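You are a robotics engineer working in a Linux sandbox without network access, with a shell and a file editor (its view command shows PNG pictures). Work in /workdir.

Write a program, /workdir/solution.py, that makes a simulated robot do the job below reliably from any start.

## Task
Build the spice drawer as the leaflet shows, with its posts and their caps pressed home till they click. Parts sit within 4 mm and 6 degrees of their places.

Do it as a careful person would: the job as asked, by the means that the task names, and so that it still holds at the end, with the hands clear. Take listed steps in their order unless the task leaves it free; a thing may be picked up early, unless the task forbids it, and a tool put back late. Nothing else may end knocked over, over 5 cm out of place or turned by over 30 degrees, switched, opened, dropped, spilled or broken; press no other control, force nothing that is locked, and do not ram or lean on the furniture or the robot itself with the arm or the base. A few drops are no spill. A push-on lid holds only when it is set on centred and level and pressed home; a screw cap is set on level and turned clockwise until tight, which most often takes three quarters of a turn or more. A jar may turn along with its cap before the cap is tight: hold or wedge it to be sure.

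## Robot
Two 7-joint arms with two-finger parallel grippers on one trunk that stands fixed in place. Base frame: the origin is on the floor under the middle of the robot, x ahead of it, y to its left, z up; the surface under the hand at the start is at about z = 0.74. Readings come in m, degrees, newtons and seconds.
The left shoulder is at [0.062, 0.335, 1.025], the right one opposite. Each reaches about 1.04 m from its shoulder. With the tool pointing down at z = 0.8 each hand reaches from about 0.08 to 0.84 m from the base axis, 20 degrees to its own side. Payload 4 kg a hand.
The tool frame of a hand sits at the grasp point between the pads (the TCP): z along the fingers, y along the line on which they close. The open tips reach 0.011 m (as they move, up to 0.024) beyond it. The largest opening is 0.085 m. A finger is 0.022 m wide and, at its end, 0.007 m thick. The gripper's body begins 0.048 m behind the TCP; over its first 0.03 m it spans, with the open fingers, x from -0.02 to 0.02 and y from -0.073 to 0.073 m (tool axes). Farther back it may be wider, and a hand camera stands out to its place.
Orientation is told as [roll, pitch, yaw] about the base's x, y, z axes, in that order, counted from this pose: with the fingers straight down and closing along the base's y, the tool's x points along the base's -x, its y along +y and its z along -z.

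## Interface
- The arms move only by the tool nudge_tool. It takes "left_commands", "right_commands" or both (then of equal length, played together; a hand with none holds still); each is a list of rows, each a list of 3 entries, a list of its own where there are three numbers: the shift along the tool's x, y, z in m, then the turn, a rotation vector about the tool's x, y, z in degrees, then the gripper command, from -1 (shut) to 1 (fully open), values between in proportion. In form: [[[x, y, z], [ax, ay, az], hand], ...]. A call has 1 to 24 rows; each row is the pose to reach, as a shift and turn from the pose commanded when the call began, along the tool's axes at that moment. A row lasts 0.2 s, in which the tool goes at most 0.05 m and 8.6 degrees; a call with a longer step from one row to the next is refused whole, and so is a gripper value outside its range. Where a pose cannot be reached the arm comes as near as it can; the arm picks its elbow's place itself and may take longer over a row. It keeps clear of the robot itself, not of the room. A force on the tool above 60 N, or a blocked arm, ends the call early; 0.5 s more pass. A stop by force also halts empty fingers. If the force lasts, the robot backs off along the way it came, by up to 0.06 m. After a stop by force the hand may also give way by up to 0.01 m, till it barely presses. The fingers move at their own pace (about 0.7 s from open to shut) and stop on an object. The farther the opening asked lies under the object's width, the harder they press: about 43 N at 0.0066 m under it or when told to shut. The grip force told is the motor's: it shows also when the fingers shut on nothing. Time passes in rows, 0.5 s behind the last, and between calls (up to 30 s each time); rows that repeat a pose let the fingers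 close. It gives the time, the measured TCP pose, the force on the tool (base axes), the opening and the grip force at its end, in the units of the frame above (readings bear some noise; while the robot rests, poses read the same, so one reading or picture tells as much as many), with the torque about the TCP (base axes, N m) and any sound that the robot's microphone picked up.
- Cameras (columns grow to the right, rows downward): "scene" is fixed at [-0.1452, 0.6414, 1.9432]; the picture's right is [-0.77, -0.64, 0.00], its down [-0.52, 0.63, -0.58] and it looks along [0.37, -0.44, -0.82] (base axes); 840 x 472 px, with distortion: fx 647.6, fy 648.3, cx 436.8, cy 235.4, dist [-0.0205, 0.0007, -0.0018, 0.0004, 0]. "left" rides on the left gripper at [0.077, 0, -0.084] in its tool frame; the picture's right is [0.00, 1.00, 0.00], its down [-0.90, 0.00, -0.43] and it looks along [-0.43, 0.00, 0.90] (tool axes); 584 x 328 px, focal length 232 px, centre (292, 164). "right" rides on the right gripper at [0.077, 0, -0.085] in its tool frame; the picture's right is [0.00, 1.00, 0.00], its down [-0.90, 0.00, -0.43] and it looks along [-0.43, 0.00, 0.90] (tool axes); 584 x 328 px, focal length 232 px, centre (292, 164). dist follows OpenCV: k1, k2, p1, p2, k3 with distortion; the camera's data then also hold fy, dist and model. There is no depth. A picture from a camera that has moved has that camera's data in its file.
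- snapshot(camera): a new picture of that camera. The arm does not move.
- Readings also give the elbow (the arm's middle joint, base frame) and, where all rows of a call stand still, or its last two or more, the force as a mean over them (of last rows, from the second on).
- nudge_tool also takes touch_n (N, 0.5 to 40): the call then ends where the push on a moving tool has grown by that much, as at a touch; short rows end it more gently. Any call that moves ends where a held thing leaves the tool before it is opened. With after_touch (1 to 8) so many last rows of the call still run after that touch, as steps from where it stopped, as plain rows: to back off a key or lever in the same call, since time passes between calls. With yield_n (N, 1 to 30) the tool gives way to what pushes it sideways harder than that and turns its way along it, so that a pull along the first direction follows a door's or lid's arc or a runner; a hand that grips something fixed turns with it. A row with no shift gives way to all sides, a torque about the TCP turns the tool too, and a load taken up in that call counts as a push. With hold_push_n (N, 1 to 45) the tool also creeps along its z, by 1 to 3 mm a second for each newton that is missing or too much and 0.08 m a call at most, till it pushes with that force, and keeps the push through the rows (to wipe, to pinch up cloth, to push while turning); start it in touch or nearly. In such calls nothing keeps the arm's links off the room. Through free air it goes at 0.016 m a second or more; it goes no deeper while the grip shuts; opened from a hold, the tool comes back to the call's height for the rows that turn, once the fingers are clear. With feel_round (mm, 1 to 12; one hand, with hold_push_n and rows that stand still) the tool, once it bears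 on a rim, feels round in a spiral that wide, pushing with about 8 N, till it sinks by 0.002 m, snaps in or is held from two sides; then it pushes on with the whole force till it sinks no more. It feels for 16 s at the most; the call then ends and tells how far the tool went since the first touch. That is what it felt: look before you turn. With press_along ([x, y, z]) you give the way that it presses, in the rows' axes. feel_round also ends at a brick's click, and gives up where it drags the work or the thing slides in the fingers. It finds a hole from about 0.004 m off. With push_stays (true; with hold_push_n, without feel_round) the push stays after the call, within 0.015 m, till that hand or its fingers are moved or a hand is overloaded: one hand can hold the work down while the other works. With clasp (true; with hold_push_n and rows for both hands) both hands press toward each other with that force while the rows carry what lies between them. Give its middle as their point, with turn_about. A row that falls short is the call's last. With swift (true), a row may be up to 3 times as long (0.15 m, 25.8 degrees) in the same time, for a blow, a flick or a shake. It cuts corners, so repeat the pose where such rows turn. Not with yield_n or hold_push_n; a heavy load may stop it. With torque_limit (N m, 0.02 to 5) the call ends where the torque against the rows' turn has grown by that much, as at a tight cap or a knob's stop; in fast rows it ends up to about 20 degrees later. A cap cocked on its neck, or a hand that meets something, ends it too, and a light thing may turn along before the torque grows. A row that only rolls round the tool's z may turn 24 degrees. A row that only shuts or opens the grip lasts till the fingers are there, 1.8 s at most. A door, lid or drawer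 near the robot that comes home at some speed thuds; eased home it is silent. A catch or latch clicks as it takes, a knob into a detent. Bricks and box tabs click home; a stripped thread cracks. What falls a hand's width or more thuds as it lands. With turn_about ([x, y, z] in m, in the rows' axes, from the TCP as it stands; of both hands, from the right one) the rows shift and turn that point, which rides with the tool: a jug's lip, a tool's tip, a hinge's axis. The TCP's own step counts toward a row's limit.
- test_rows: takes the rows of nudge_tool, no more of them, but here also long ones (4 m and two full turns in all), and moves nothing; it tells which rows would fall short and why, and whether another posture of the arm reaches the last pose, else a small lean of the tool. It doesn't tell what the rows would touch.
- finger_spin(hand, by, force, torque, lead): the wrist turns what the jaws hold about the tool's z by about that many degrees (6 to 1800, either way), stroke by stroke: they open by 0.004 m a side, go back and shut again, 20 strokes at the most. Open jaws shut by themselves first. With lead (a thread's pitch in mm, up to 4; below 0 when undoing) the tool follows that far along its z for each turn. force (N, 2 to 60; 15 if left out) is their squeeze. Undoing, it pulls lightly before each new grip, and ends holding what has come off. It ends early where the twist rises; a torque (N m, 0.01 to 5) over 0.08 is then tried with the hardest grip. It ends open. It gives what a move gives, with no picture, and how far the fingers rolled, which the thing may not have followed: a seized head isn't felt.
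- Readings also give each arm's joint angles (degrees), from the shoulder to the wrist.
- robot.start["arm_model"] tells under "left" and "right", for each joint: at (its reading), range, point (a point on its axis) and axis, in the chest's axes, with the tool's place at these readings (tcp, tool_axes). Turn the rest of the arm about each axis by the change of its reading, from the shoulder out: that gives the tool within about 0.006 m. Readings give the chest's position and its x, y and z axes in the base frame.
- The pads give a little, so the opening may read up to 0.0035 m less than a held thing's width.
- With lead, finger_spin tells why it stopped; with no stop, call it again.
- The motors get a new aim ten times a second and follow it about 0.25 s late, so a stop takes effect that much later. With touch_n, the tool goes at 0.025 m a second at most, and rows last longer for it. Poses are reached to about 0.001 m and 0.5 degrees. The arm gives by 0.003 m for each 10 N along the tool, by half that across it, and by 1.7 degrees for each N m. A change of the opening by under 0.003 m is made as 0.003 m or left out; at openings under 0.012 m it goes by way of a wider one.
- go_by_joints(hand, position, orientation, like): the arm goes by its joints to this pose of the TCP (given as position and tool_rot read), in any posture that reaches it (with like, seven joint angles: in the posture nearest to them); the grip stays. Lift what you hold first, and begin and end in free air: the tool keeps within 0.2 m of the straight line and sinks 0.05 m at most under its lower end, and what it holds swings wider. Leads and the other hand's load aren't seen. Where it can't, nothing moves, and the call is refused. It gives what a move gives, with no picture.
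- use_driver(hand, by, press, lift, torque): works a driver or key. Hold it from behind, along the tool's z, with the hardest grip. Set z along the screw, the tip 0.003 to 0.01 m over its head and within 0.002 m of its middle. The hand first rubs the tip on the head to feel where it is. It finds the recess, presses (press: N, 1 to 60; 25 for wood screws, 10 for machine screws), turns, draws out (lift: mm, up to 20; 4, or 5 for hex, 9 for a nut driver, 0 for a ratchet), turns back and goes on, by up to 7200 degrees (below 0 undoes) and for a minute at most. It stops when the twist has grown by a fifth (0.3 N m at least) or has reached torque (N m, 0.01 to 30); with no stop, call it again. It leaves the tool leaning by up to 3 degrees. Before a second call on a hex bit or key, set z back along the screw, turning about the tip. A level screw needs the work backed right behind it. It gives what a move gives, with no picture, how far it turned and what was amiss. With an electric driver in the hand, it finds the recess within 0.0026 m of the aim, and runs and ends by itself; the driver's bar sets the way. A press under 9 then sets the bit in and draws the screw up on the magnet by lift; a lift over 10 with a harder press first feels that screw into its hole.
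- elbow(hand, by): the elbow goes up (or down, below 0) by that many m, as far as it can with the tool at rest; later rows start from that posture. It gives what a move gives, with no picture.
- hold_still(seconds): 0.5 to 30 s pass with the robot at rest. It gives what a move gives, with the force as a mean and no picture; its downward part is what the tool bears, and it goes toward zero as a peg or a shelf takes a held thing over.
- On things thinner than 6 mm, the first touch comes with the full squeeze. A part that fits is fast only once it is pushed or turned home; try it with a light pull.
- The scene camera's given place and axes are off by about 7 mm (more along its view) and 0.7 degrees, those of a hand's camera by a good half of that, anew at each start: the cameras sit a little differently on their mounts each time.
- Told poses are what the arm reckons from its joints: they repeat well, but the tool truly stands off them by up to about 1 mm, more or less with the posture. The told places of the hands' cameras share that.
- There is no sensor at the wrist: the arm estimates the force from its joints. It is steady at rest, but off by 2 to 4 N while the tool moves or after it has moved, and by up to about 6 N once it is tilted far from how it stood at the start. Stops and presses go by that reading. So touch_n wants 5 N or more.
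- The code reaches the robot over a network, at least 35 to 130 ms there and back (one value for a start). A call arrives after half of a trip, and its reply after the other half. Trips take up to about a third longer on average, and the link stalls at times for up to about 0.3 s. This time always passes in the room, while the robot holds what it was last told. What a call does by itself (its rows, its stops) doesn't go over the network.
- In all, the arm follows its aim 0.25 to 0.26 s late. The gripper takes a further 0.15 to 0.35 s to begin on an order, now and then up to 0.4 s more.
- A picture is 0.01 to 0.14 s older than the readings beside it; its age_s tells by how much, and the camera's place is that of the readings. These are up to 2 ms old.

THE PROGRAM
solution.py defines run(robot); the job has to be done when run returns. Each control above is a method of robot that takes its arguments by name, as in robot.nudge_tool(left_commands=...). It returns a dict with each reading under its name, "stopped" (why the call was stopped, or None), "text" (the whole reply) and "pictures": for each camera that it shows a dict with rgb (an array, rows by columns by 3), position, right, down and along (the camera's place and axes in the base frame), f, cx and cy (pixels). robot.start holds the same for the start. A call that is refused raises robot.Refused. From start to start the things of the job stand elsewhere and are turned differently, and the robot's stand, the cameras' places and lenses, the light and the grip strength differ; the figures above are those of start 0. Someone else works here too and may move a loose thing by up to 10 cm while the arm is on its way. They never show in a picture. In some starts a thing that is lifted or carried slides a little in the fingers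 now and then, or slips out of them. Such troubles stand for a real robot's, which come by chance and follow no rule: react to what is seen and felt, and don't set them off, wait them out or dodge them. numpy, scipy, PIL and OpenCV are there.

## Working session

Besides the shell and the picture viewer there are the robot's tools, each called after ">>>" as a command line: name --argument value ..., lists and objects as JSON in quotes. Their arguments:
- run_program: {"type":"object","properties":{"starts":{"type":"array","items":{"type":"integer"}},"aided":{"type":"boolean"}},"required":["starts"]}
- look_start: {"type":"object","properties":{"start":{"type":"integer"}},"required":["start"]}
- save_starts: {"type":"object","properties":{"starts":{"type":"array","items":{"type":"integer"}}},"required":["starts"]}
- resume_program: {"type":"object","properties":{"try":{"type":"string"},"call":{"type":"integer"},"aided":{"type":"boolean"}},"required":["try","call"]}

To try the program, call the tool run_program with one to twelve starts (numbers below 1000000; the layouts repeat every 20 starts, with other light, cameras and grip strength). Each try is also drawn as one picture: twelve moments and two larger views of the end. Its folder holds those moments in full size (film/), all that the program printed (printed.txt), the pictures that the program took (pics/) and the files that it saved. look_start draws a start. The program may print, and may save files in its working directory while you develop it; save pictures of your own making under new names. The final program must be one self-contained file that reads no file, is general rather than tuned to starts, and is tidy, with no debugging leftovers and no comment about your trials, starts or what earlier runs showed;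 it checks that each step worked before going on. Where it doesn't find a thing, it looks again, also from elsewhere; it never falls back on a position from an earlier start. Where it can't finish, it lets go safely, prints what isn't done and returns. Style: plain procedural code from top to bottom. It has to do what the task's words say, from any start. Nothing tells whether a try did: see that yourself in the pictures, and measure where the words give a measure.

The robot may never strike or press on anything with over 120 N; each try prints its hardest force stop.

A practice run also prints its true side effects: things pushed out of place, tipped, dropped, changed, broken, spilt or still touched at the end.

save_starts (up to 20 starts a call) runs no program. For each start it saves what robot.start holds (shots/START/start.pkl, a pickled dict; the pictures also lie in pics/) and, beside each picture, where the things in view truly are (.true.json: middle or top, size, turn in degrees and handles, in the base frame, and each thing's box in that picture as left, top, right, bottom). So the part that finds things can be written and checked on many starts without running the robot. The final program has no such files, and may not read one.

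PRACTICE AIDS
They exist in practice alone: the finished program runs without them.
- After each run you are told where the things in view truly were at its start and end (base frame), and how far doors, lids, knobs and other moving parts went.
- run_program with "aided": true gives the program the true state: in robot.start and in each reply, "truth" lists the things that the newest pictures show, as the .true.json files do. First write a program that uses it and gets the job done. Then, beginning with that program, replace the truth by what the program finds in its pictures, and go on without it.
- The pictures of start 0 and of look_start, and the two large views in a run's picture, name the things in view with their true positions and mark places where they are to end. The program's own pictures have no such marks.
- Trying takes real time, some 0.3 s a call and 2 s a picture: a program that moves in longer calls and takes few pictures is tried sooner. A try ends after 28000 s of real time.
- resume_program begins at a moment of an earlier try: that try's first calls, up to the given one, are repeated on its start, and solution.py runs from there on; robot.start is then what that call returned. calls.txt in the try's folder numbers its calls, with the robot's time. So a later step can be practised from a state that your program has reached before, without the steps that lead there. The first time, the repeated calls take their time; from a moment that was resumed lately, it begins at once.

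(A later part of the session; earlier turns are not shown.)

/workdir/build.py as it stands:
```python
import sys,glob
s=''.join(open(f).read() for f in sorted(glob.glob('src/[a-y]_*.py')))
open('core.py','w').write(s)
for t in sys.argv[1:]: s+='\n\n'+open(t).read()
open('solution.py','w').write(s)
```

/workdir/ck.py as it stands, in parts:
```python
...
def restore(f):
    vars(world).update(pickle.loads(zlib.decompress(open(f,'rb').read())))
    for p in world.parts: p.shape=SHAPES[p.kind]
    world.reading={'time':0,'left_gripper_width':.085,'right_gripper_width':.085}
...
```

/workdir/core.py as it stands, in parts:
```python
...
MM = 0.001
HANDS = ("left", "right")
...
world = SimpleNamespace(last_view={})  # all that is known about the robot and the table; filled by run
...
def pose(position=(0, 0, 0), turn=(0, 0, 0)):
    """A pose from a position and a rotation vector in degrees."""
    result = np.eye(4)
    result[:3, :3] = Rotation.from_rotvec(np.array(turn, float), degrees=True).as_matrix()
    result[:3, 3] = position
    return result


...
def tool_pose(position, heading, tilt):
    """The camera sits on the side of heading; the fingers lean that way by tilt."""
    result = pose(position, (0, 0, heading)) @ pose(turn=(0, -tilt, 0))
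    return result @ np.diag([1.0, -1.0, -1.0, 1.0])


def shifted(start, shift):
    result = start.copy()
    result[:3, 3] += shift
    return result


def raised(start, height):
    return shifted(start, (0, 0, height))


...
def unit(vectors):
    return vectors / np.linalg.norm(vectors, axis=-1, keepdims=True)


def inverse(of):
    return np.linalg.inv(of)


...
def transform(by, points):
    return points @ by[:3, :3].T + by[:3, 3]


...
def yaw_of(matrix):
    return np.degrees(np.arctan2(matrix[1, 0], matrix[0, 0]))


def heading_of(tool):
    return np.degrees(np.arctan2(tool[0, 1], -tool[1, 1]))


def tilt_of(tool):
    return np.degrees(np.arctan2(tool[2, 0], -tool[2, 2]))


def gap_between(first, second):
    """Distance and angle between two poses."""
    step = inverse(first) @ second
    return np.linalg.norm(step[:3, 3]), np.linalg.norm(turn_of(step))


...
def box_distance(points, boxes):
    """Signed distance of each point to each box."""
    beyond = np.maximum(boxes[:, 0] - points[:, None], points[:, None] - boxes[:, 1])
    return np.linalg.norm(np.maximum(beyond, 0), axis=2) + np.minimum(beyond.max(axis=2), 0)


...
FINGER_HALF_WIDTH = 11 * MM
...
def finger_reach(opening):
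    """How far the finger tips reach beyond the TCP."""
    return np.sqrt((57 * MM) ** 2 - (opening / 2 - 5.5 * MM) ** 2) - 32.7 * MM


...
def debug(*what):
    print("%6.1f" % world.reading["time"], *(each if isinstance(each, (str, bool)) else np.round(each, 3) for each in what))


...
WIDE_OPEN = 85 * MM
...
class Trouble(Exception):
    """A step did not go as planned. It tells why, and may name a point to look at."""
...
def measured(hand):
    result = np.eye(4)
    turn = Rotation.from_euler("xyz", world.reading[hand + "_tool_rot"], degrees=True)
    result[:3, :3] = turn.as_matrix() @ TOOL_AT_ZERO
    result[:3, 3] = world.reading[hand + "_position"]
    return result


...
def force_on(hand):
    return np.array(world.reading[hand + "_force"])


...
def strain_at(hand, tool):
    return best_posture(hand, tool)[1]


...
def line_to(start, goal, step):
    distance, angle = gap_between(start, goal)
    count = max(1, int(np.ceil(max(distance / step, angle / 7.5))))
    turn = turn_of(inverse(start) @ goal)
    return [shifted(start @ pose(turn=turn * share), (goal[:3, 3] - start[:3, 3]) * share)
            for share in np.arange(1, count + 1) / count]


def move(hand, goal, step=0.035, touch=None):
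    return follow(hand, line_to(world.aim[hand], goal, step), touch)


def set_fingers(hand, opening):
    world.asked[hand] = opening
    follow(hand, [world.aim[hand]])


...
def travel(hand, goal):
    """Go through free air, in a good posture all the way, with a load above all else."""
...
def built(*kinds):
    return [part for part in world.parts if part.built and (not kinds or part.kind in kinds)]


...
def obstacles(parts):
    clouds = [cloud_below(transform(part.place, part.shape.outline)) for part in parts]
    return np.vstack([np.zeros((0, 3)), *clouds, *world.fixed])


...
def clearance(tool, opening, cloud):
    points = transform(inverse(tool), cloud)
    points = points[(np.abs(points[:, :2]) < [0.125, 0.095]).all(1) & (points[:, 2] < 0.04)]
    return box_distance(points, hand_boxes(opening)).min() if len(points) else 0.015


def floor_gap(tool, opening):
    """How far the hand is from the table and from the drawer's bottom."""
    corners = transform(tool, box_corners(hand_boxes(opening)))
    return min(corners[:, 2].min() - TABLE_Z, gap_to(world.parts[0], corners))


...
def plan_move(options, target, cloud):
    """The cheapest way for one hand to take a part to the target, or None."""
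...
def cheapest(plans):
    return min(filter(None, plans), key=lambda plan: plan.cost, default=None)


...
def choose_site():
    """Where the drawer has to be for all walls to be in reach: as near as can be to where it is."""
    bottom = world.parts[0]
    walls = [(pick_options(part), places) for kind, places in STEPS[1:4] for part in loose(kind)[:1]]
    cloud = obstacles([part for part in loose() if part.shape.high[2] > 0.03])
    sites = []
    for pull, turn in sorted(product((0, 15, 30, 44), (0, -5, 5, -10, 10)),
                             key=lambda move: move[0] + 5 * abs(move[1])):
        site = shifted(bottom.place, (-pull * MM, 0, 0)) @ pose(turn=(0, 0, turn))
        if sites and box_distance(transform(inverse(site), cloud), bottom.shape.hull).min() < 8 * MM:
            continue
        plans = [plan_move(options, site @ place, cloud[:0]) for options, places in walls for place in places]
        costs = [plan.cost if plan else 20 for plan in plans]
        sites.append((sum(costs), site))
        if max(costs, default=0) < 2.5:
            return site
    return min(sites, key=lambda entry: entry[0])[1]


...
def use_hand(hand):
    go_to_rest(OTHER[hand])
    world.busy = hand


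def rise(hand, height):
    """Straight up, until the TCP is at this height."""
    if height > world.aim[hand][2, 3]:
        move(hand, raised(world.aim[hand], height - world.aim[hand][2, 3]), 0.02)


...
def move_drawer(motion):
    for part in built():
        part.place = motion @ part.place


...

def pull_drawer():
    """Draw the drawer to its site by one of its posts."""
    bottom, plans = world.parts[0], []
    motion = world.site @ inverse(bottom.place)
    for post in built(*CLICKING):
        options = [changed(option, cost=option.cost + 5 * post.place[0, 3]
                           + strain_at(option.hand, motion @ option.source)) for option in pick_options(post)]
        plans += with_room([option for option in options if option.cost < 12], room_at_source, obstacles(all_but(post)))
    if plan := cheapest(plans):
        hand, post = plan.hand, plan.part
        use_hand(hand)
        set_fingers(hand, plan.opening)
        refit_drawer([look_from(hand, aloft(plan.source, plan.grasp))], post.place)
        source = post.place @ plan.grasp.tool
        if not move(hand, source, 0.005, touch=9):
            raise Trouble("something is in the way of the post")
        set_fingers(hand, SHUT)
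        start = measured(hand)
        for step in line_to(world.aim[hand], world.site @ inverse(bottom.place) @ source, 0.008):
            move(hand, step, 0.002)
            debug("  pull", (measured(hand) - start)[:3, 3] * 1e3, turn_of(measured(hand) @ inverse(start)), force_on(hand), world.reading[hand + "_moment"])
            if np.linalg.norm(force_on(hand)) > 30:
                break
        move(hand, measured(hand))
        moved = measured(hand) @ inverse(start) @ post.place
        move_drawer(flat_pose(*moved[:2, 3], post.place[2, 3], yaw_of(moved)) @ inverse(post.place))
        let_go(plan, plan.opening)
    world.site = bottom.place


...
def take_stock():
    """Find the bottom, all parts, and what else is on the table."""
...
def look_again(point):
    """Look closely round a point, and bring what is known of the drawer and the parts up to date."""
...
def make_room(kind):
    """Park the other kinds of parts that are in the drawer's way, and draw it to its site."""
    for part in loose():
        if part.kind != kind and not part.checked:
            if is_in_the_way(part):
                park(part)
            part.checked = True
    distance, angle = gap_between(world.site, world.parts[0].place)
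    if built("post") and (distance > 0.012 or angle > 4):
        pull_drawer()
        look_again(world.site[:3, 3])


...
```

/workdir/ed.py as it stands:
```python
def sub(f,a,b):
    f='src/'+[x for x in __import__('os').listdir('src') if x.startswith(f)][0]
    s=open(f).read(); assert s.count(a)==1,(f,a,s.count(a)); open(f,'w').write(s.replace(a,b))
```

View /workdir/o.png

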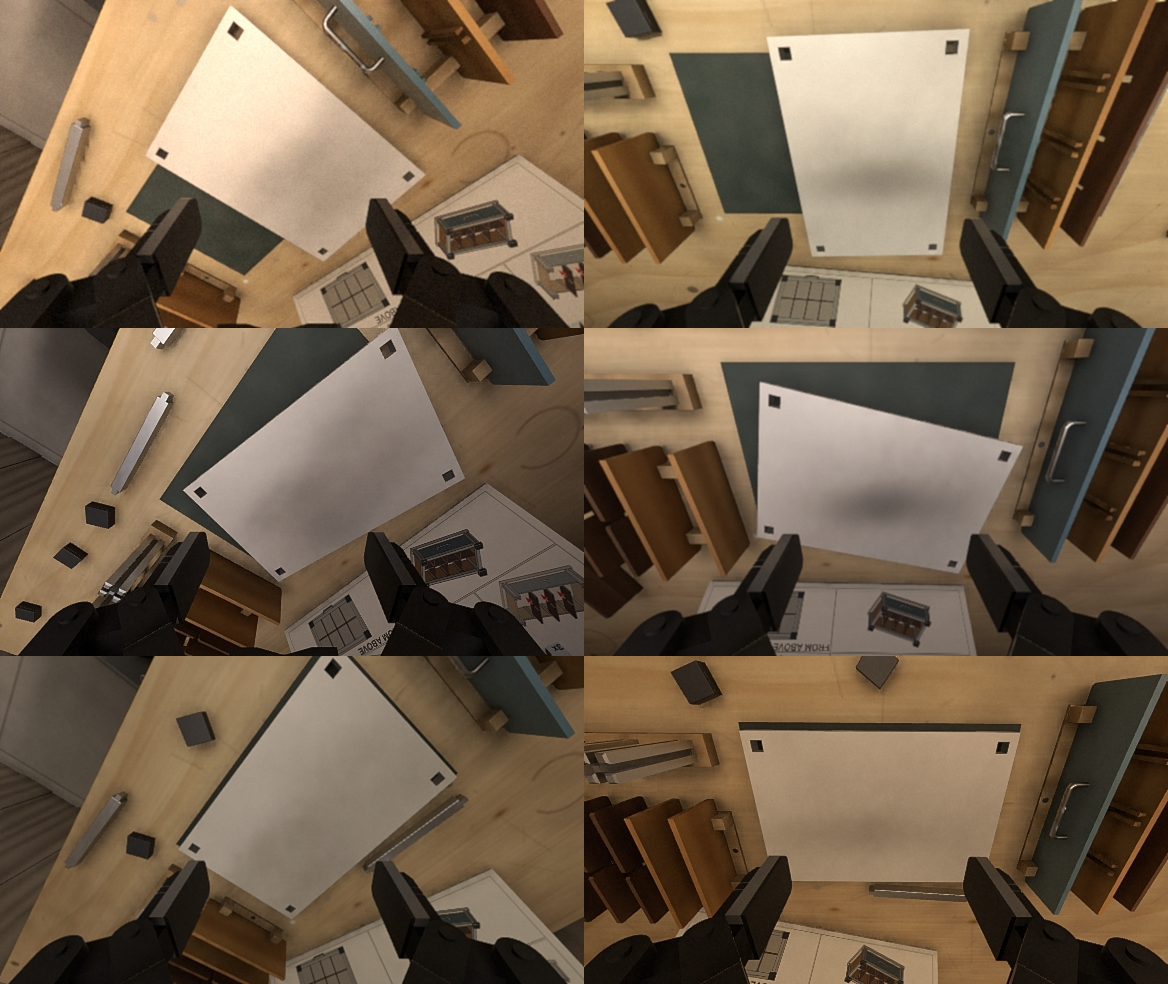

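```bash
cd /workdir && head -12 runs/052_start365/debug.txt | cut -c1-220; head -14 runs/052_start365/replies.txt | cut -c1-200; cat i0.txt; ls runs/039_start345/ck* | head -3; ls runs/039_start346/ck* | head -3;  ls runs/039_start358/ck* | head -3; cat mkres.py
```

```text
80.0   post          err   0.4 tilt   0/0 q 0.28 neg 0.08 47s  
runs/039_start345/ck_0088.pkl
runs/039_start345/ck_0163.pkl
runs/039_start345/ck_0265.pkl
runs/039_start346/ck_0088.pkl
runs/039_start346/ck_0166.pkl
runs/039_start346/ck_0213.pkl
runs/039_start358/ck_0109.pkl
runs/039_start358/ck_0186.pkl
runs/039_start358/ck_0308.pkl
# usage: mkres.py checkpoint.pkl [extra.py]
import sys,base64,subprocess,re
subprocess.run(['python3','build.py','dbg.py'])
n=int(re.findall(r'\d+',sys.argv[1])[-1])
s=open('solution.py').read()+'\nRESUME=(%d,%r)\n'%(n,base64.b64encode(open(sys.argv[1],'rb').read()))
if len(sys.argv)>2: s+=open(sys.argv[2]).read()
open('solution.py','w').write(s)head: cannot open 'runs/052_start365/debug.txt' for reading: No such file or directory
head: cannot open 'runs/052_start365/replies.txt' for reading: No such file or directory
```

```bash
cd /workdir && ls runs/05[0-2]*/ | head -40; for d in runs/05[0-2]*; do echo $d; head -8 $d/debug.txt 2>/dev/null | cut -c1-220; done; ls -t runs | head -3; top -bn1 | head -12
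```

```text
runs/050_start345/:
calls.txt
debug.txt
film
film.png
log.pkl
pics
printed.txt
replies.txt
solution.py

runs/051_start365/:
calls.txt
film
film.png
pics
printed.txt
solution.py

runs/052_start365/:
calls.txt
film
film.png
pics
printed.txt
solution.py
runs/050_start345
 181.5 left True [ 1.2 -2.7  1.1]
 196.9 right True [-0.3 -0.2  1.4]
 211.2 0 [10.1 -3.1  7. ] [-6.9 -0.7  2.2] ([0.634, 0.015, 0.751], 2.0, 0) ([0.656, 0.016, 0.751], 2.0, 0) False
 225.4 1 [11.7 -1.5  6.3] [-4.4 -0.4  1.1]  ([0.656, 0.016, 0.751], 2.0, 0) False
 239.0 2 [10.6 -1.3  7.3] [-5.9 -0.5  2.1]  ([0.657, 0.016, 0.751], 2.0, 0) False
 252.4 3 [11.9  0.5  8. ] [-4.4 -1.8  1. ]  ([0.656, 0.016, 0.751], 2.0, 0) False
 266.1 4 [10.6 -1.6  5.7] [-6.1  0.6  1.9] ([0.633, 0.016, 0.751], 2.0, 0) ([0.656, 0.016, 0.751], 2.0, 0) False
 280.4 5 [10.2 -1.4  6.3] [-4.3 -0.8  2.8]  ([0.656, 0.017, 0.751], 2.0, 0) False
runs/051_start365
runs/052_start365
052_start365
051_start365
050_start345
top - 17:50:13 up 16:06,  0 users,  load average: 1.11, 1.14, 0.63
Tasks: 80 total, 1 running, 79 sleep, 0 d-sleep, 0 stopped, 0 zombie
%Cpu(s):  0.0 us,  2.4 sy,  0.0 ni, 95.2 id,  0.0 wa,  0.0 hi,  0.0 si,  2.4 st 
MiB Mem :   3984.7 total,   2694.8 free,    420.1 used,   1160.9 buff/cache     
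MiB Swap:      0.0 total,      0.0 free,      0.0 used.   3564.7 avail Mem 

  PID USER      PR  NI    VIRT    RES    SHR S  %CPU  %MEM     TIME+ COMMAND
    1 root      10 -10   66172  14056  10132 S   5.0   0.3   5:17.89 process_a+
 9119 root      20   0       0      0      0 I   5.0   0.0   0:01.18 kdamond.0
    2 root      20   0       0      0      0 S   0.0   0.0   0:00.01 kthreadd
    3 root      20   0       0      0      0 S   0.0   0.0   0:00.00 pool_work+
    4 root       0 -20       0      0      0 I   0.0   0.0   0:00.00 kworker/R+
```

```bash
cd /workdir && sed -n 1,22p runs/050_start345/replies.txt | cut -c1-190; cat i0.txt; (setsid nohup python3 fc.py 0 > i0.txt 2>&1 &) ; sleep 1; echo
```

```text
89 163.8 hold_ right [0.33, -0.5, 1.08] [-0.7, -1.8, -0.3] [0.4, -0.18, -0.05] 0.0851 0.0 [-99  27 -99  97  27  87 108] 
90 164.8 nudge left [0.3302, 0.4999, 1.0799] [-0.1, -1.4, 1.2] [0.06, -0.07, 0.23] 0.0804 0.0 [-99  27 -98  97  27  87 108] 
91 167.6 go_by left [0.4555, 0.3802, 1.0355] [2.2, 0.0, 0.4] [-0.11, 0.6, 0.11] 0.0804 0.1 [-54  25 -74  96  32  76 101] 
92 170.3 go_by left [0.5805, 0.2601, 0.9908] [1.9, -0.2, -0.5] [-0.04, 0.53, 0.21] 0.0804 0.0 [ -9  30 -37  85  33  65 108] 
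93 172.1 go_by left [0.7062, 0.1413, 0.9463] [-0.2, -1.2, -0.9] [-0.06, 0.06, 0.05] 0.0804 0.1 [ 10  45 -26  65  40  61 116] 
94 174.5 go_by left [0.8308, 0.0213, 0.9021] [0.4, -0.6, -0.8] [-0.17, 0.28, 0.16] 0.0804 0.1 [ 21  66 -23  31  41  60 138] 
95 180.0 nudge left [0.8304, 0.0219, 0.7859] [0.8, -1.2, 0.6] [0.04, 0.4, 0.16] 0.0804 0.1 [ 21  72 -19  39  43  48 131] 
96 181.5 nudge left [0.8311, 0.0216, 0.7625] [1.2, -2.7, 1.1] [0.22, 0.47, 0.26] 0.0804 0.1 [ 21  74 -19  39  44  46 130] 
97 182.5 nudge right [0.33, -0.5, 1.08] [-1.6, -1.2, -0.2] [0.33, -0.27, -0.05] 0.0804 0.0 [-99  27 -99  97  27  87 108] 
98 184.5 go_by right [0.368, -0.3304, 1.0204] [-0.7, -2.2, 0.4] [0.42, -0.17, 0.02] 0.0804 0.1 [-71  21 -96 110  28  72  99] 
99 187.6 go_by right [0.4068, -0.1607, 0.9599] [-0.6, 0.2, 1.0] [0.0, -0.12, -0.05] 0.0804 0.0 [-17  27 -69 109  40  63  89] 
100 190.2 go_by right [0.4446, 0.0088, 0.9005] [0.5, 0.3, 0.8] [0.08, 0.07, 0.0] 0.0804 0.0 [ 24  34 -35  97  41  51 102] 
101 195.6 nudge right [0.4449, 0.0088, 0.7806] [-0.1, -0.6, 1.7] [0.15, 0.19, 0.2] 0.0804 0.1 [ 31  44 -25 104  54  35  88] 
102 196.9 nudge right [0.4452, 0.0086, 0.7604] [-0.3, -0.2, 1.4] [0.11, -0.01, 0.22] 0.0804 0.0 [ 32  46 -23 104  56  33  85] 
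103 202.3 nudge left [0.7905, 0.0218, 0.7725] [10.1, -3.1, 7.0] [0.13, 0.35, 0.15] 0.0804 0.6 [ 22  66 -15  55  47  38 120] 
105 204.1 nudge left [0.8305, 0.0214, 0.7611] [0.8, -2.7, 0.5] [0.15, 0.28, 0.22] 0.0804 0.1 [ 21  74 -19  39  44  46 130] 
106 209.4 nudge right [0.4885, 0.0108, 0.7605] [-6.7, -0.1, 1.0] [0.0, -0.33, 0.08] 0.0804 0.4 [ 28  49 -25  97  54  36  93] 
107 210.2 nudge right [0.4904, 0.011, 0.7603] [-6.9, -0.7, 2.2] [0.0, -0.22, 0.02] 0.0804 0.8 [ 27  49 -25  97  54  36  93] 
108 211.2 nudge right [0.4451, 0.0081, 0.7612] [-0.9, -1.0, 0.9] [0.21, -0.06, 0.06] 0.0804 0.0 [ 32  46 -23 104  57  32  85] 
110 216.6 nudge left [0.7893, 0.0211, 0.7712] [11.7, -1.5, 6.3] [0.12, 0.51, 0.19] 0.0804 0.5 [ 22  66 -15  55  47  38 119] 
111 218.3 nudge left [0.8311, 0.0212, 0.7621] [1.7, -1.1, 0.7] [-0.04, 0.46, -0.07] 0.0804 0.1 [ 21  74 -19  39  44  46 130] 
112 223.6 nudge right [0.4879, 0.0108, 0.7601] [-6.5, -1.4, 1.6] [-0.05, -0.32, 0.04] 0.0804 1.1 [ 27  49 -25  97  54  36  93] 
80.0   post          err   0.4 tilt   0/0 q 0.28 neg 0.08 47s  
83.0   post          err   0.0 tilt   0/None q 0.36 neg 0.06 37s  
Traceback (most recent call last):
  File "/workdir/fc.py", line 29, in <module>
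    if run!=last: D=load(run); last=run
                    ~~~~^^^^^
  File "/workdir/lg.py", line 6, in load
    D=pickle.load(open(d+'/log.pkl','rb'))
                  ~~~~^^^^^^^^^^^^^^^^^^^
FileNotFoundError: [Errno 2] No such file or directory: 'runs/018_start85/log.pkl'
```

```bash
cd /workdir && pkill -f fc.py; python3 - <<'E'
from ed import sub
sub('e_','''    sites = []
    for pull, turn in sorted(product((0, 15, 30, 44), (0, -5, 5, -10, 10)),
                             key=lambda move: move[0] + 5 * abs(move[1])):
        site = shifted(bottom.place, (-pull * MM, 0, 0)) @ pose(turn=(0, 0, turn))
        if sites and box_distance(transform(inverse(site), cloud), bottom.shape.hull).min() < 8 * MM:
            continue
        plans = [plan_move(options, site @ place, cloud[:0]) for options, places in walls for place in places]
        costs = [plan.cost if plan else 20 for plan in plans]
        sites.append((sum(costs), site))
        if max(costs, default=0) < 2.5:
            return site
    return min(sites, key=lambda entry: entry[0])[1]
''','''    inward = min((side * bottom.place[:3, axis] for side in (-1, 1) for axis in (0, 1)), key=lambda way: way[0])
    sites = []
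    for length in np.array([0, 15, 30, 42]) * MM:
        site = shifted(bottom.place, length * inward)
        if sites and box_distance(transform(inverse(site), cloud), bottom.shape.hull).min() < 8 * MM:
            continue
        plans = [plan_move(options, site @ place, cloud[:0]) for options, places in walls for place in places]
        costs = [plan.cost if plan else 20 for plan in plans]
        debug("  site", length, costs)
        sites.append((sum(costs), site))
        if max(costs, default=0) < 2.5:
            return site
    return min(sites, key=lambda entry: entry[0])[1]


def plan_push():
    """How the open finger tips can push the drawer to its site, from behind an edge of its bottom; or None."""
    bottom, cloud, plans = world.parts[0], obstacles(world.parts[1:]), []
    offset = (inverse(bottom.place) @ world.site)[:3, 3]
    axis = np.abs(offset).argmax()
    way = np.sign(offset[axis]) * bottom.place[:3, axis]
    edge = bottom.place[:3, 3] - way * bottom.shape.high[axis]
    shift, heading = way * (abs(offset[axis]) + 8 * MM), np.degrees(np.arctan2(way[1], way[0]))
    for hand, lean, flip in product(HANDS, np.radians(range(-10, 36, 5)), (0, 1)):
        behind = 8 * MM + FINGER_HALF_WIDTH * np.cos(lean) + 13 * MM * max(np.tan(lean), 0)
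        tips = edge - behind * way + [0, 0, FINGER_HALF_WIDTH * abs(np.sin(lean)) - 13 * MM]
        start = tool_pose(tips, heading + 180 * flip, np.degrees(lean) * (2 * flip - 1))
        start = start @ pose((0, 0, -finger_reach(WIDE_OPEN)))
        cost = max(strain_at(hand, tool) for tool in (raised(start, 0.14), start, shifted(start, shift))) + 6 * abs(lean)
        if cost < 8 and floor_gap(start, WIDE_OPEN) > 0 and all(
                clearance(tool, WIDE_OPEN, cloud) > 4 * MM for tool in (start, shifted(start, shift))):
            plans.append(SimpleNamespace(hand=hand, source=start, shift=shift, cost=cost))
    return cheapest(plans)
''')
s=open('src/f_handling.py').read()
i=s.index('def pull_drawer():')
s=s[:i]+'''def push_drawer():
    """Slide the drawer to its site. The arm gives under the load, so each step makes up for that."""
    if plan := plan_push():
        hand, above = plan.hand, raised(plan.source, world.ceiling + 0.04 - plan.source[2, 3])
        debug("NOTE push", hand, plan.cost, plan.shift, heading_of(plan.source), tilt_of(plan.source))
        use_hand(hand)
        set_fingers(hand, WIDE_OPEN)
        travel(hand, above)
        if not move(hand, plan.source, 0.005, touch=9):
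            raise Trouble("something is in the way of the fingers at the drawer's edge")
        for step in line_to(plan.source, shifted(plan.source, plan.shift), 0.005):
            move(hand, shifted(step, 0.8 * (world.aim[hand] - measured(hand))[:3, 3]), 0.002)
            debug("  push", (measured(hand) - plan.source)[:3, 3] * 1e3, force_on(hand))
            if np.linalg.norm(force_on(hand)) > 25:
                break
        pushed = (measured(hand) - plan.source)[:3, 3] @ unit(plan.shift) - 8 * MM
        move_drawer(pose(pushed * unit(plan.shift)))
        move(hand, shifted(measured(hand), -8 * MM * unit(plan.shift)), 0.002)
        rise(hand, above[2, 3])
        look_again(world.site[:3, 3])
    world.site = world.parts[0].place
'''
open('src/f_handling.py','w').write(s)
sub('g_','''    distance, angle = gap_between(world.site, world.parts[0].place)
    if built("post") and (distance > 0.012 or angle > 4):
        pull_drawer()
        look_again(world.site[:3, 3])
''','''    if gap_between(world.site, world.parts[0].place)[0] > 0.013:
        push_drawer()
''')
sub('g_','and draw it to its site.','and push it to its site.')
E
python3 build.py dbg.py >/dev/null
cat > t79.py <<'E'
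from ck import *
import core
seen={}
for d in sorted(glob.glob('runs/03[2-9]_start*'))[::-1]:
    n=int(d.split('start')[1])%20; c=sorted(glob.glob(d+'/ck_*.pkl'))
    if c and n not in seen and int(c[0][-8:-4])<140: seen[n]=c[0]
for n in sorted(seen):
    restore(seen[n]); print('layout',n,seen[n],world.parts[0].place[:2,3],round(yaw_of(world.parts[0].place)))
    world.site=choose_site()
    if gap_between(world.site,world.parts[0].place)[0]>0.013:
        p=plan_push(); print('   PUSH',p and (p.hand,round(p.cost,2),p.shift,round(heading_of(p.source)),round(tilt_of(p.source)),p.source[:3,3]*1e3))
E
python3 t79.py
```

```text
layout 0 runs/036_start320/ck_0088.pkl [ 0.48 -0.  ] -90
   0.0   site 0.0 [0.53 0.52 0.06 0.06]
layout 1 runs/036_start321/ck_0088.pkl [0.55 0.04] -115
   0.0   site 0.0 [0.47 0.58 0.13 0.13]
layout 2 runs/036_start322/ck_0089.pkl [ 0.59 -0.05] -86
   0.0   site 0.0 [0.52 0.55 0.07 0.07]
layout 3 runs/039_start343/ck_0088.pkl [0.53 0.1 ] -90
   0.0   site 0.0 [0.53 0.53 0.06 0.06]
layout 4 runs/039_start344/ck_0111.pkl [ 0.54 -0.05] -90
   0.0   site 0.0 [0.53 0.51 0.06 0.06]
layout 5 runs/039_start345/ck_0088.pkl [0.66 0.02] -178
   0.0   site 0.0 [ 0.83  1.   20.    0.31]
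   0.0   site 0.015 [0.82 0.99 4.53 0.31]
   0.0   site 0.03 [0.82 0.99 3.98 0.31]
   0.0   site 0.042 [0.82 0.95 2.44 0.31]
   PUSH ('left', np.float64(3.15), array([-0.05, -0.  , -0.  ]), -178, -30, array([831.03,  21.78, 760.73]))
layout 6 runs/039_start346/ck_0088.pkl [0.68 0.06] -103
   0.0   site 0.0 [ 0.57 20.    1.18  0.09]
   0.0   site 0.015 [ 0.57 20.    1.18  0.09]
   0.0   site 0.03 [0.57 8.67 1.18 0.09]
   0.0   site 0.042 [0.57 1.8  1.18 0.09]
   PUSH ('left', np.float64(2.1), array([-0.05,  0.01,  0.  ]), -13, 20, array([796.59,  32.87, 759.78]))
layout 7 runs/039_start347/ck_0109.pkl [ 0.54 -0.1 ] -90
   0.0   site 0.0 [0.53 0.51 0.06 0.06]
layout 8 runs/039_start348/ck_0088.pkl [ 0.54 -0.  ] -90
   0.0   site 0.0 [0.67 0.51 0.06 0.06]
layout 9 runs/039_start349/ck_0109.pkl [0.64 0.  ] -90
   0.0   site 0.0 [0.53 0.93 0.06 0.06]
layout 10 runs/039_start350/ck_0088.pkl [ 0.54 -0.  ] -90
   0.0   site 0.0 [0.53 0.51 0.06 0.06]
layout 11 runs/039_start351/ck_0086.pkl [ 0.69 -0.03] -82
   0.0   site 0.0 [0.51 2.06 0.08 0.08]
layout 12 runs/036_start312/ck_0089.pkl [ 0.63 -0.05] -90
   0.0   site 0.0 [0.53 1.03 0.06 0.06]
layout 13 runs/036_start313/ck_0088.pkl [0.58 0.05] -93
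   0.0   site 0.0 [0.54 0.52 0.11 0.07]
layout 14 runs/036_start314/ck_0088.pkl [ 0.54 -0.  ] -164
   0.0   site 0.0 [0.74 0.78 0.49 0.32]
layout 15 runs/039_start355/ck_0088.pkl [0.58 0.05] -90
   0.0   site 0.0 [0.53 0.51 0.06 0.06]
layout 16 runs/036_start316/ck_0087.pkl [ 0.54 -0.09] -103
   0.0   site 0.0 [0.57 0.55 0.09 0.09]
layout 17 runs/036_start317/ck_0087.pkl [0.65 0.04] -78
   0.0   site 0.0 [0.5  0.66 0.09 0.09]
layout 18 runs/039_start358/ck_0109.pkl [ 0.69 -0.  ] -90
   0.0   site 0.0 [0.53 3.6  0.33 0.06]
   0.0   site 0.015 [0.53 2.3  0.33 0.06]
   PUSH ('right', np.float64(2.65), array([-0.02, -0.  ,  0.  ]), -180, -25, array([806.9 ,  -0.09, 760.31]))
layout 19 runs/039_start359/ck_0110.pkl [0.5  0.04] -179
   0.0   site 0.0 [0.78 0.77 0.31 0.34]
```

```bash
cd /workdir && python3 - <<'E'
from ed import sub
sub('f_','''        look_again(world.site[:3, 3])
    world.site''','''    world.site''')
sub('g_','''> 0.013:
        push_drawer()
''','''> 0.013 and world.troubles < 3:
        push_drawer()
        look_again(world.site[:3, 3])
''')
sub('e_','[0, 15, 30, 42]','[0, 15, 30, 43]')
E
cat > ex10.py <<'E'

def tr():
    r=world.robot.snapshot(camera='scene')
    b=[o for o in r['truth'] if 'bottom' in o['name']][0]
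    return str((b['centre'],b['yaw'],b['tilt']))
def job():
    take_stock(); a=tr(); site=world.site
    make_room('post')
    debug('NOTE',a,tr(),site[:3,3]*1e3,world.parts[0].place[:3,3]*1e3)
E
python3 build.py dbg.py ex10.py
```

```text
(no output)
```

>>> run_program --starts '[365,366,358,345,346,362]' --aided true

```text
start 365: the program ran to its end; ended at 254 s after 127 calls; force stops 0; side effects: none; picture: runs/053_start365/film.png
truly, at the start (base frame, m): drawer bottom middle [0.659, 0.016, 0.751], turned 2.0 degrees; drawer front middle [0.615, 0.168, 0.777], turned 0.0 degrees; drawer back middle [0.615, 0.228, 0.777], turned -180.0 degrees; drawer side middle [0.695, -0.265, 0.777], turned 0.0 degrees; long rail middle [0.615, 0.335, 0.747], turned 0.0 degrees; short rail middle [0.451, 0.202, 0.747], turned -94.0 degrees; drawer side middle [0.695, -0.31, 0.777], turned 0.0 degrees; long rail middle [0.655, 0.472, 0.747], turned 1.0 degrees; short rail middle [0.439, -0.182, 0.747], turned -83.0 degrees; short divider middle [0.695, -0.355, 0.773], turned 0.0 degrees; short divider middle [0.695, -0.4, 0.773], turned 0.0 degrees; short divider middle [0.695, -0.445, 0.773], turned 0.0 degrees; long divider middle [0.615, 0.28, 0.773], turned 0.0 degrees; corner post middle [0.555, -0.27, 0.796], turned -90.0 degrees; corner post middle [0.555, -0.33, 0.796], turned -90.0 degrees; corner post middle [0.555, -0.39, 0.796], turned -90.0 degrees
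truly, at the end (base frame, m): drawer bottom middle [0.619, 0.015, 0.751], turned 2.0 degrees; drawer front middle [0.615, 0.168, 0.777], turned 0.0 degrees; drawer back middle [0.615, 0.228, 0.777], turned -180.0 degrees; drawer side middle [0.695, -0.265, 0.777], turned 0.0 degrees; long rail middle [0.615, 0.335, 0.747], turned 0.0 degrees; short rail middle [0.451, 0.202, 0.747], turned -94.0 degrees; drawer side middle [0.695, -0.31, 0.777], turned 0.0 degrees; long rail middle [0.655, 0.472, 0.747], turned 1.0 degrees; short rail middle [0.439, -0.182, 0.747], turned -83.0 degrees; short divider middle [0.695, -0.355, 0.773], turned 0.0 degrees; short divider middle [0.695, -0.4, 0.773], turned 0.0 degrees; short divider middle [0.695, -0.445, 0.773], turned 0.0 degrees; long divider middle [0.615, 0.28, 0.773], turned 0.0 degrees; corner post middle [0.555, -0.27, 0.796], turned -90.0 degrees; corner post middle [0.555, -0.33, 0.796], turned -90.0 degrees; corner post middle [0.555, -0.39, 0.796], turned -90.0 degrees
DONE 1

start 366: the program ran to its end; ended at 237 s after 124 calls; force stops 0; side effects: none; picture: runs/053_start366/film.png
truly, at the start (base frame, m): drawer bottom middle [0.679, 0.061, 0.751], turned 77.0 degrees; drawer front middle [0.615, 0.267, 0.777], turned 0.0 degrees; drawer back middle [0.615, 0.328, 0.777], turned -180.0 degrees; drawer side middle [0.69, -0.141, 0.773], turned 3.0 degrees; long rail middle [0.632, 0.435, 0.747], turned 1.0 degrees; short rail middle [0.45, 0.139, 0.747], turned 83.0 degrees; drawer side middle [0.695, -0.21, 0.777], turned 0.0 degrees; long rail middle [0.538, 0.594, 0.747], turned -54.0 degrees; short rail middle [0.474, -0.053, 0.747], turned -89.0 degrees; short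 divider middle [0.695, -0.255, 0.773], turned 0.0 degrees; short divider middle [0.695, -0.3, 0.773], turned 0.0 degrees; short divider middle [0.787, -0.368, 0.769], turned 21.0 degrees; long divider middle [0.615, 0.38, 0.773], turned 0.0 degrees; corner post middle [0.555, -0.17, 0.796], turned -90.0 degrees; corner post middle [0.555, -0.23, 0.796], turned -90.0 degrees; corner post middle [0.555, -0.29, 0.796], turned -90.0 degrees
truly, at the end (base frame, m): drawer bottom middle [0.638, 0.07, 0.751], turned 77.0 degrees; drawer front middle [0.615, 0.267, 0.777], turned 0.0 degrees; drawer back middle [0.615, 0.328, 0.777], turned -180.0 degrees; drawer side middle [0.69, -0.141, 0.773], turned 3.0 degrees; long rail middle [0.632, 0.435, 0.747], turned 1.0 degrees; short rail middle [0.45, 0.139, 0.747], turned 83.0 degrees; drawer side middle [0.695, -0.21, 0.777], turned 0.0 degrees; long rail middle [0.538, 0.594, 0.747], turned -54.0 degrees; short rail middle [0.474, -0.053, 0.747], turned -89.0 degrees; short divider middle [0.695, -0.255, 0.773], turned 0.0 degrees; short divider middle [0.695, -0.3, 0.773], turned 0.0 degrees; short divider middle [0.787, -0.368, 0.769], turned 21.0 degrees; long divider middle [0.615, 0.38, 0.773], turned 0.0 degrees; corner post middle [0.555, -0.17, 0.796], turned -90.0 degrees; corner post middle [0.555, -0.23, 0.796], turned -90.0 degrees; corner post middle [0.555, -0.29, 0.796], turned -90.0 degrees
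DONE 1

start 358: the program ran to its end; ended at 320 s after 141 calls; force stops 0; side effects: sd bottom on the floor; picture: runs/053_start358/film.png
truly, at the start (base frame, m): drawer bottom middle [0.685, 0.0, 0.751], turned -90.0 degrees; drawer front middle [0.665, 0.218, 0.777], turned 0.0 degrees; drawer back middle [0.665, 0.278, 0.777], turned -180.0 degrees; drawer side middle [0.745, -0.215, 0.777], turned 0.0 degrees; long rail middle [0.599, 0.382, 0.747], turned -176.0 degrees; short rail middle [0.818, 0.066, 0.747], turned 86.0 degrees; drawer side middle [0.745, -0.26, 0.777], turned 0.0 degrees; long rail middle [0.663, 0.542, 0.747], turned 129.0 degrees; short rail middle [0.48, -0.212, 0.747], turned 85.0 degrees; short divider middle [0.745, -0.305, 0.773], turned 0.0 degrees; short divider middle [0.745, -0.35, 0.773], turned 0.0 degrees; short divider middle [0.744, -0.394, 0.773], turned 0.0 degrees; long divider middle [0.665, 0.33, 0.773], turned 0.0 degrees; corner post middle [0.605, -0.22, 0.796], turned -90.0 degrees; corner post middle [0.605, -0.28, 0.796], turned -90.0 degrees; corner post middle [0.605, -0.34, 0.796], turned -90.0 degrees
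truly, at the end (base frame, m): drawer bottom middle [0.47, -0.001, 0.009], turned 136.0 degrees; drawer front middle [0.665, 0.218, 0.777], turned 0.0 degrees; drawer back middle [0.665, 0.278, 0.777], turned -180.0 degrees; drawer side middle [0.745, -0.215, 0.777], turned 0.0 degrees; long rail middle [0.599, 0.382, 0.747], turned -176.0 degrees; short rail middle [0.524, 0.15, 0.747], turned 127.0 degrees; drawer side middle [0.745, -0.26, 0.777], turned 0.0 degrees; long rail middle [0.663, 0.542, 0.747], turned 129.0 degrees; short rail middle [0.48, -0.212, 0.747], turned 85.0 degrees; short divider middle [0.745, -0.305, 0.773], turned 0.0 degrees; short divider middle [0.745, -0.35, 0.773], turned 0.0 degrees; short divider middle [0.744, -0.394, 0.773], turned 0.0 degrees; long divider middle [0.665, 0.33, 0.773], turned 0.0 degrees; corner post middle [0.605, -0.22, 0.796], turned -90.0 degrees; corner post middle [0.605, -0.28, 0.796], turned -90.0 degrees; corner post middle [0.605, -0.34, 0.796], turned -90.0 degrees
FAILED Trouble('the drawer is not where it was', array([ 0.67, -0.  ,  0.76])) 1

start 345: the program ran to its end; ended at 263 s after 127 calls; force stops 0; side effects: none; picture: runs/053_start345/film.png
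truly, at the start (base frame, m): drawer bottom middle [0.659, 0.016, 0.751], turned 2.0 degrees; drawer front middle [0.615, 0.167, 0.777], turned 0.0 degrees; drawer back middle [0.615, 0.228, 0.777], turned -180.0 degrees; drawer side middle [0.695, -0.265, 0.777], turned 0.0 degrees; long rail middle [0.615, 0.335, 0.747], turned 0.0 degrees; short rail middle [0.451, 0.202, 0.747], turned -94.0 degrees; drawer side middle [0.695, -0.31, 0.777], turned 0.0 degrees; long rail middle [0.655, 0.472, 0.747], turned 1.0 degrees; short rail middle [0.439, -0.182, 0.747], turned -83.0 degrees; short divider middle [0.695, -0.355, 0.773], turned 0.0 degrees; short divider middle [0.695, -0.4, 0.773], turned 0.0 degrees; short divider middle [0.695, -0.445, 0.773], turned 0.0 degrees; long divider middle [0.615, 0.28, 0.773], turned 0.0 degrees; corner post middle [0.555, -0.27, 0.796], turned -90.0 degrees; corner post middle [0.555, -0.33, 0.796], turned -90.0 degrees; corner post middle [0.555, -0.39, 0.796], turned -90.0 degrees
truly, at the end (base frame, m): drawer bottom middle [0.617, 0.013, 0.751], turned 2.0 degrees; drawer front middle [0.615, 0.167, 0.777], turned 0.0 degrees; drawer back middle [0.615, 0.228, 0.777], turned -180.0 degrees; drawer side middle [0.695, -0.265, 0.777], turned 0.0 degrees; long rail middle [0.615, 0.335, 0.747], turned 0.0 degrees; short rail middle [0.451, 0.202, 0.747], turned -94.0 degrees; drawer side middle [0.695, -0.31, 0.777], turned 0.0 degrees; long rail middle [0.655, 0.472, 0.747], turned 1.0 degrees; short rail middle [0.439, -0.182, 0.747], turned -83.0 degrees; short divider middle [0.695, -0.355, 0.773], turned 0.0 degrees; short divider middle [0.695, -0.4, 0.773], turned 0.0 degrees; short divider middle [0.695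, -0.445, 0.773], turned 0.0 degrees; long divider middle [0.615, 0.28, 0.773], turned 0.0 degrees; corner post middle [0.555, -0.27, 0.796], turned -90.0 degrees; corner post middle [0.555, -0.33, 0.796], turned -90.0 degrees; corner post middle [0.555, -0.39, 0.796], turned -90.0 degrees
DONE 1

start 346: the program ran to its end; ended at 253 s after 126 calls; force stops 0; side effects: none; picture: runs/053_start346/film.png
truly, at the start (base frame, m): drawer bottom middle [0.679, 0.061, 0.751], turned 77.0 degrees; drawer front middle [0.615, 0.267, 0.777], turned 0.0 degrees; drawer back middle [0.615, 0.328, 0.777], turned -180.0 degrees; drawer side middle [0.69, -0.141, 0.773], turned 3.0 degrees; long rail middle [0.632, 0.435, 0.747], turned 1.0 degrees; short rail middle [0.45, 0.139, 0.747], turned 83.0 degrees; drawer side middle [0.695, -0.21, 0.777], turned 0.0 degrees; long rail middle [0.538, 0.594, 0.747], turned -54.0 degrees; short rail middle [0.474, -0.053, 0.747], turned -89.0 degrees; short divider middle [0.695, -0.255, 0.773], turned 0.0 degrees; short divider middle [0.695, -0.3, 0.773], turned 0.0 degrees; short divider middle [0.787, -0.368, 0.769], turned 21.0 degrees; long divider middle [0.615, 0.38, 0.773], turned 0.0 degrees; corner post middle [0.555, -0.17, 0.796], turned -90.0 degrees; corner post middle [0.555, -0.23, 0.796], turned -90.0 degrees; corner post middle [0.555, -0.29, 0.796], turned -90.0 degrees
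truly, at the end (base frame, m): drawer bottom middle [0.638, 0.071, 0.751], turned 77.0 degrees; drawer front middle [0.615, 0.267, 0.777], turned 0.0 degrees; drawer back middle [0.615, 0.328, 0.777], turned -180.0 degrees; drawer side middle [0.69, -0.141, 0.773], turned 3.0 degrees; long rail middle [0.632, 0.435, 0.747], turned 1.0 degrees; short rail middle [0.45, 0.139, 0.747], turned 83.0 degrees; drawer side middle [0.695, -0.21, 0.777], turned 0.0 degrees; long rail middle [0.538, 0.594, 0.747], turned -54.0 degrees; short rail middle [0.474, -0.053, 0.747], turned -89.0 degrees; short divider middle [0.695, -0.255, 0.773], turned 0.0 degrees; short divider middle [0.695, -0.3, 0.773], turned 0.0 degrees; short divider middle [0.787, -0.368, 0.769], turned 21.0 degrees; long divider middle [0.615, 0.38, 0.773], turned 0.0 degrees; corner post middle [0.555, -0.17, 0.796], turned -90.0 degrees; corner post middle [0.555, -0.23, 0.796], turned -90.0 degrees; corner post middle [0.555, -0.29, 0.796], turned -90.0 degrees
DONE 1

start 362: the program ran to its end; ended at 196 s after 91 calls; force stops 0; side effects: none; picture: runs/053_start362/film.png
truly, at the start (base frame, m): drawer bottom middle [0.585, -0.046, 0.751], turned -86.0 degrees; drawer front middle [0.565, 0.168, 0.777], turned 0.0 degrees; drawer back middle [0.565, 0.228, 0.777], turned -180.0 degrees; drawer side middle [0.645, -0.265, 0.777], turned 0.0 degrees; long rail middle [0.633, 0.327, 0.747], turned -6.0 degrees; short rail middle [0.408, 0.08, 0.747], turned -92.0 degrees; drawer side middle [0.645, -0.31, 0.777], turned 0.0 degrees; long rail middle [0.619, 0.498, 0.747], turned -23.0 degrees; short rail middle [0.393, -0.188, 0.747], turned -102.0 degrees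; short divider middle [0.645, -0.355, 0.773], turned 0.0 degrees; short divider middle [0.645, -0.4, 0.773], turned 0.0 degrees; short divider middle [0.645, -0.445, 0.773], turned 0.0 degrees; long divider middle [0.565, 0.28, 0.773], turned 0.0 degrees; corner post middle [0.505, -0.27, 0.796], turned -90.0 degrees; corner post middle [0.505, -0.33, 0.796], turned -90.0 degrees; corner post middle [0.505, -0.39, 0.796], turned -90.0 degrees
truly, at the end (base frame, m): drawer bottom middle [0.585, -0.046, 0.751], turned -86.0 degrees; drawer front middle [0.565, 0.168, 0.777], turned 0.0 degrees; drawer back middle [0.565, 0.228, 0.777], turned -180.0 degrees; drawer side middle [0.645, -0.265, 0.777], turned 0.0 degrees; long rail middle [0.633, 0.327, 0.747], turned -6.0 degrees; short rail middle [0.408, 0.08, 0.747], turned -92.0 degrees; drawer side middle [0.645, -0.31, 0.777], turned 0.0 degrees; long rail middle [0.619, 0.498, 0.747], turned -23.0 degrees; short rail middle [0.393, -0.188, 0.747], turned -102.0 degrees; short divider middle [0.645, -0.355, 0.773], turned 0.0 degrees; short divider middle [0.645, -0.4, 0.773], turned 0.0 degrees; short divider middle [0.645, -0.445, 0.773], turned 0.0 degrees; long divider middle [0.565, 0.28, 0.773], turned 0.0 degrees; corner post middle [0.505, -0.27, 0.796], turned -90.0 degrees; corner post middle [0.505, -0.33, 0.796], turned -90.0 degrees; corner post middle [0.505, -0.39, 0.796], turned -90.0 degrees
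DONE 1
```

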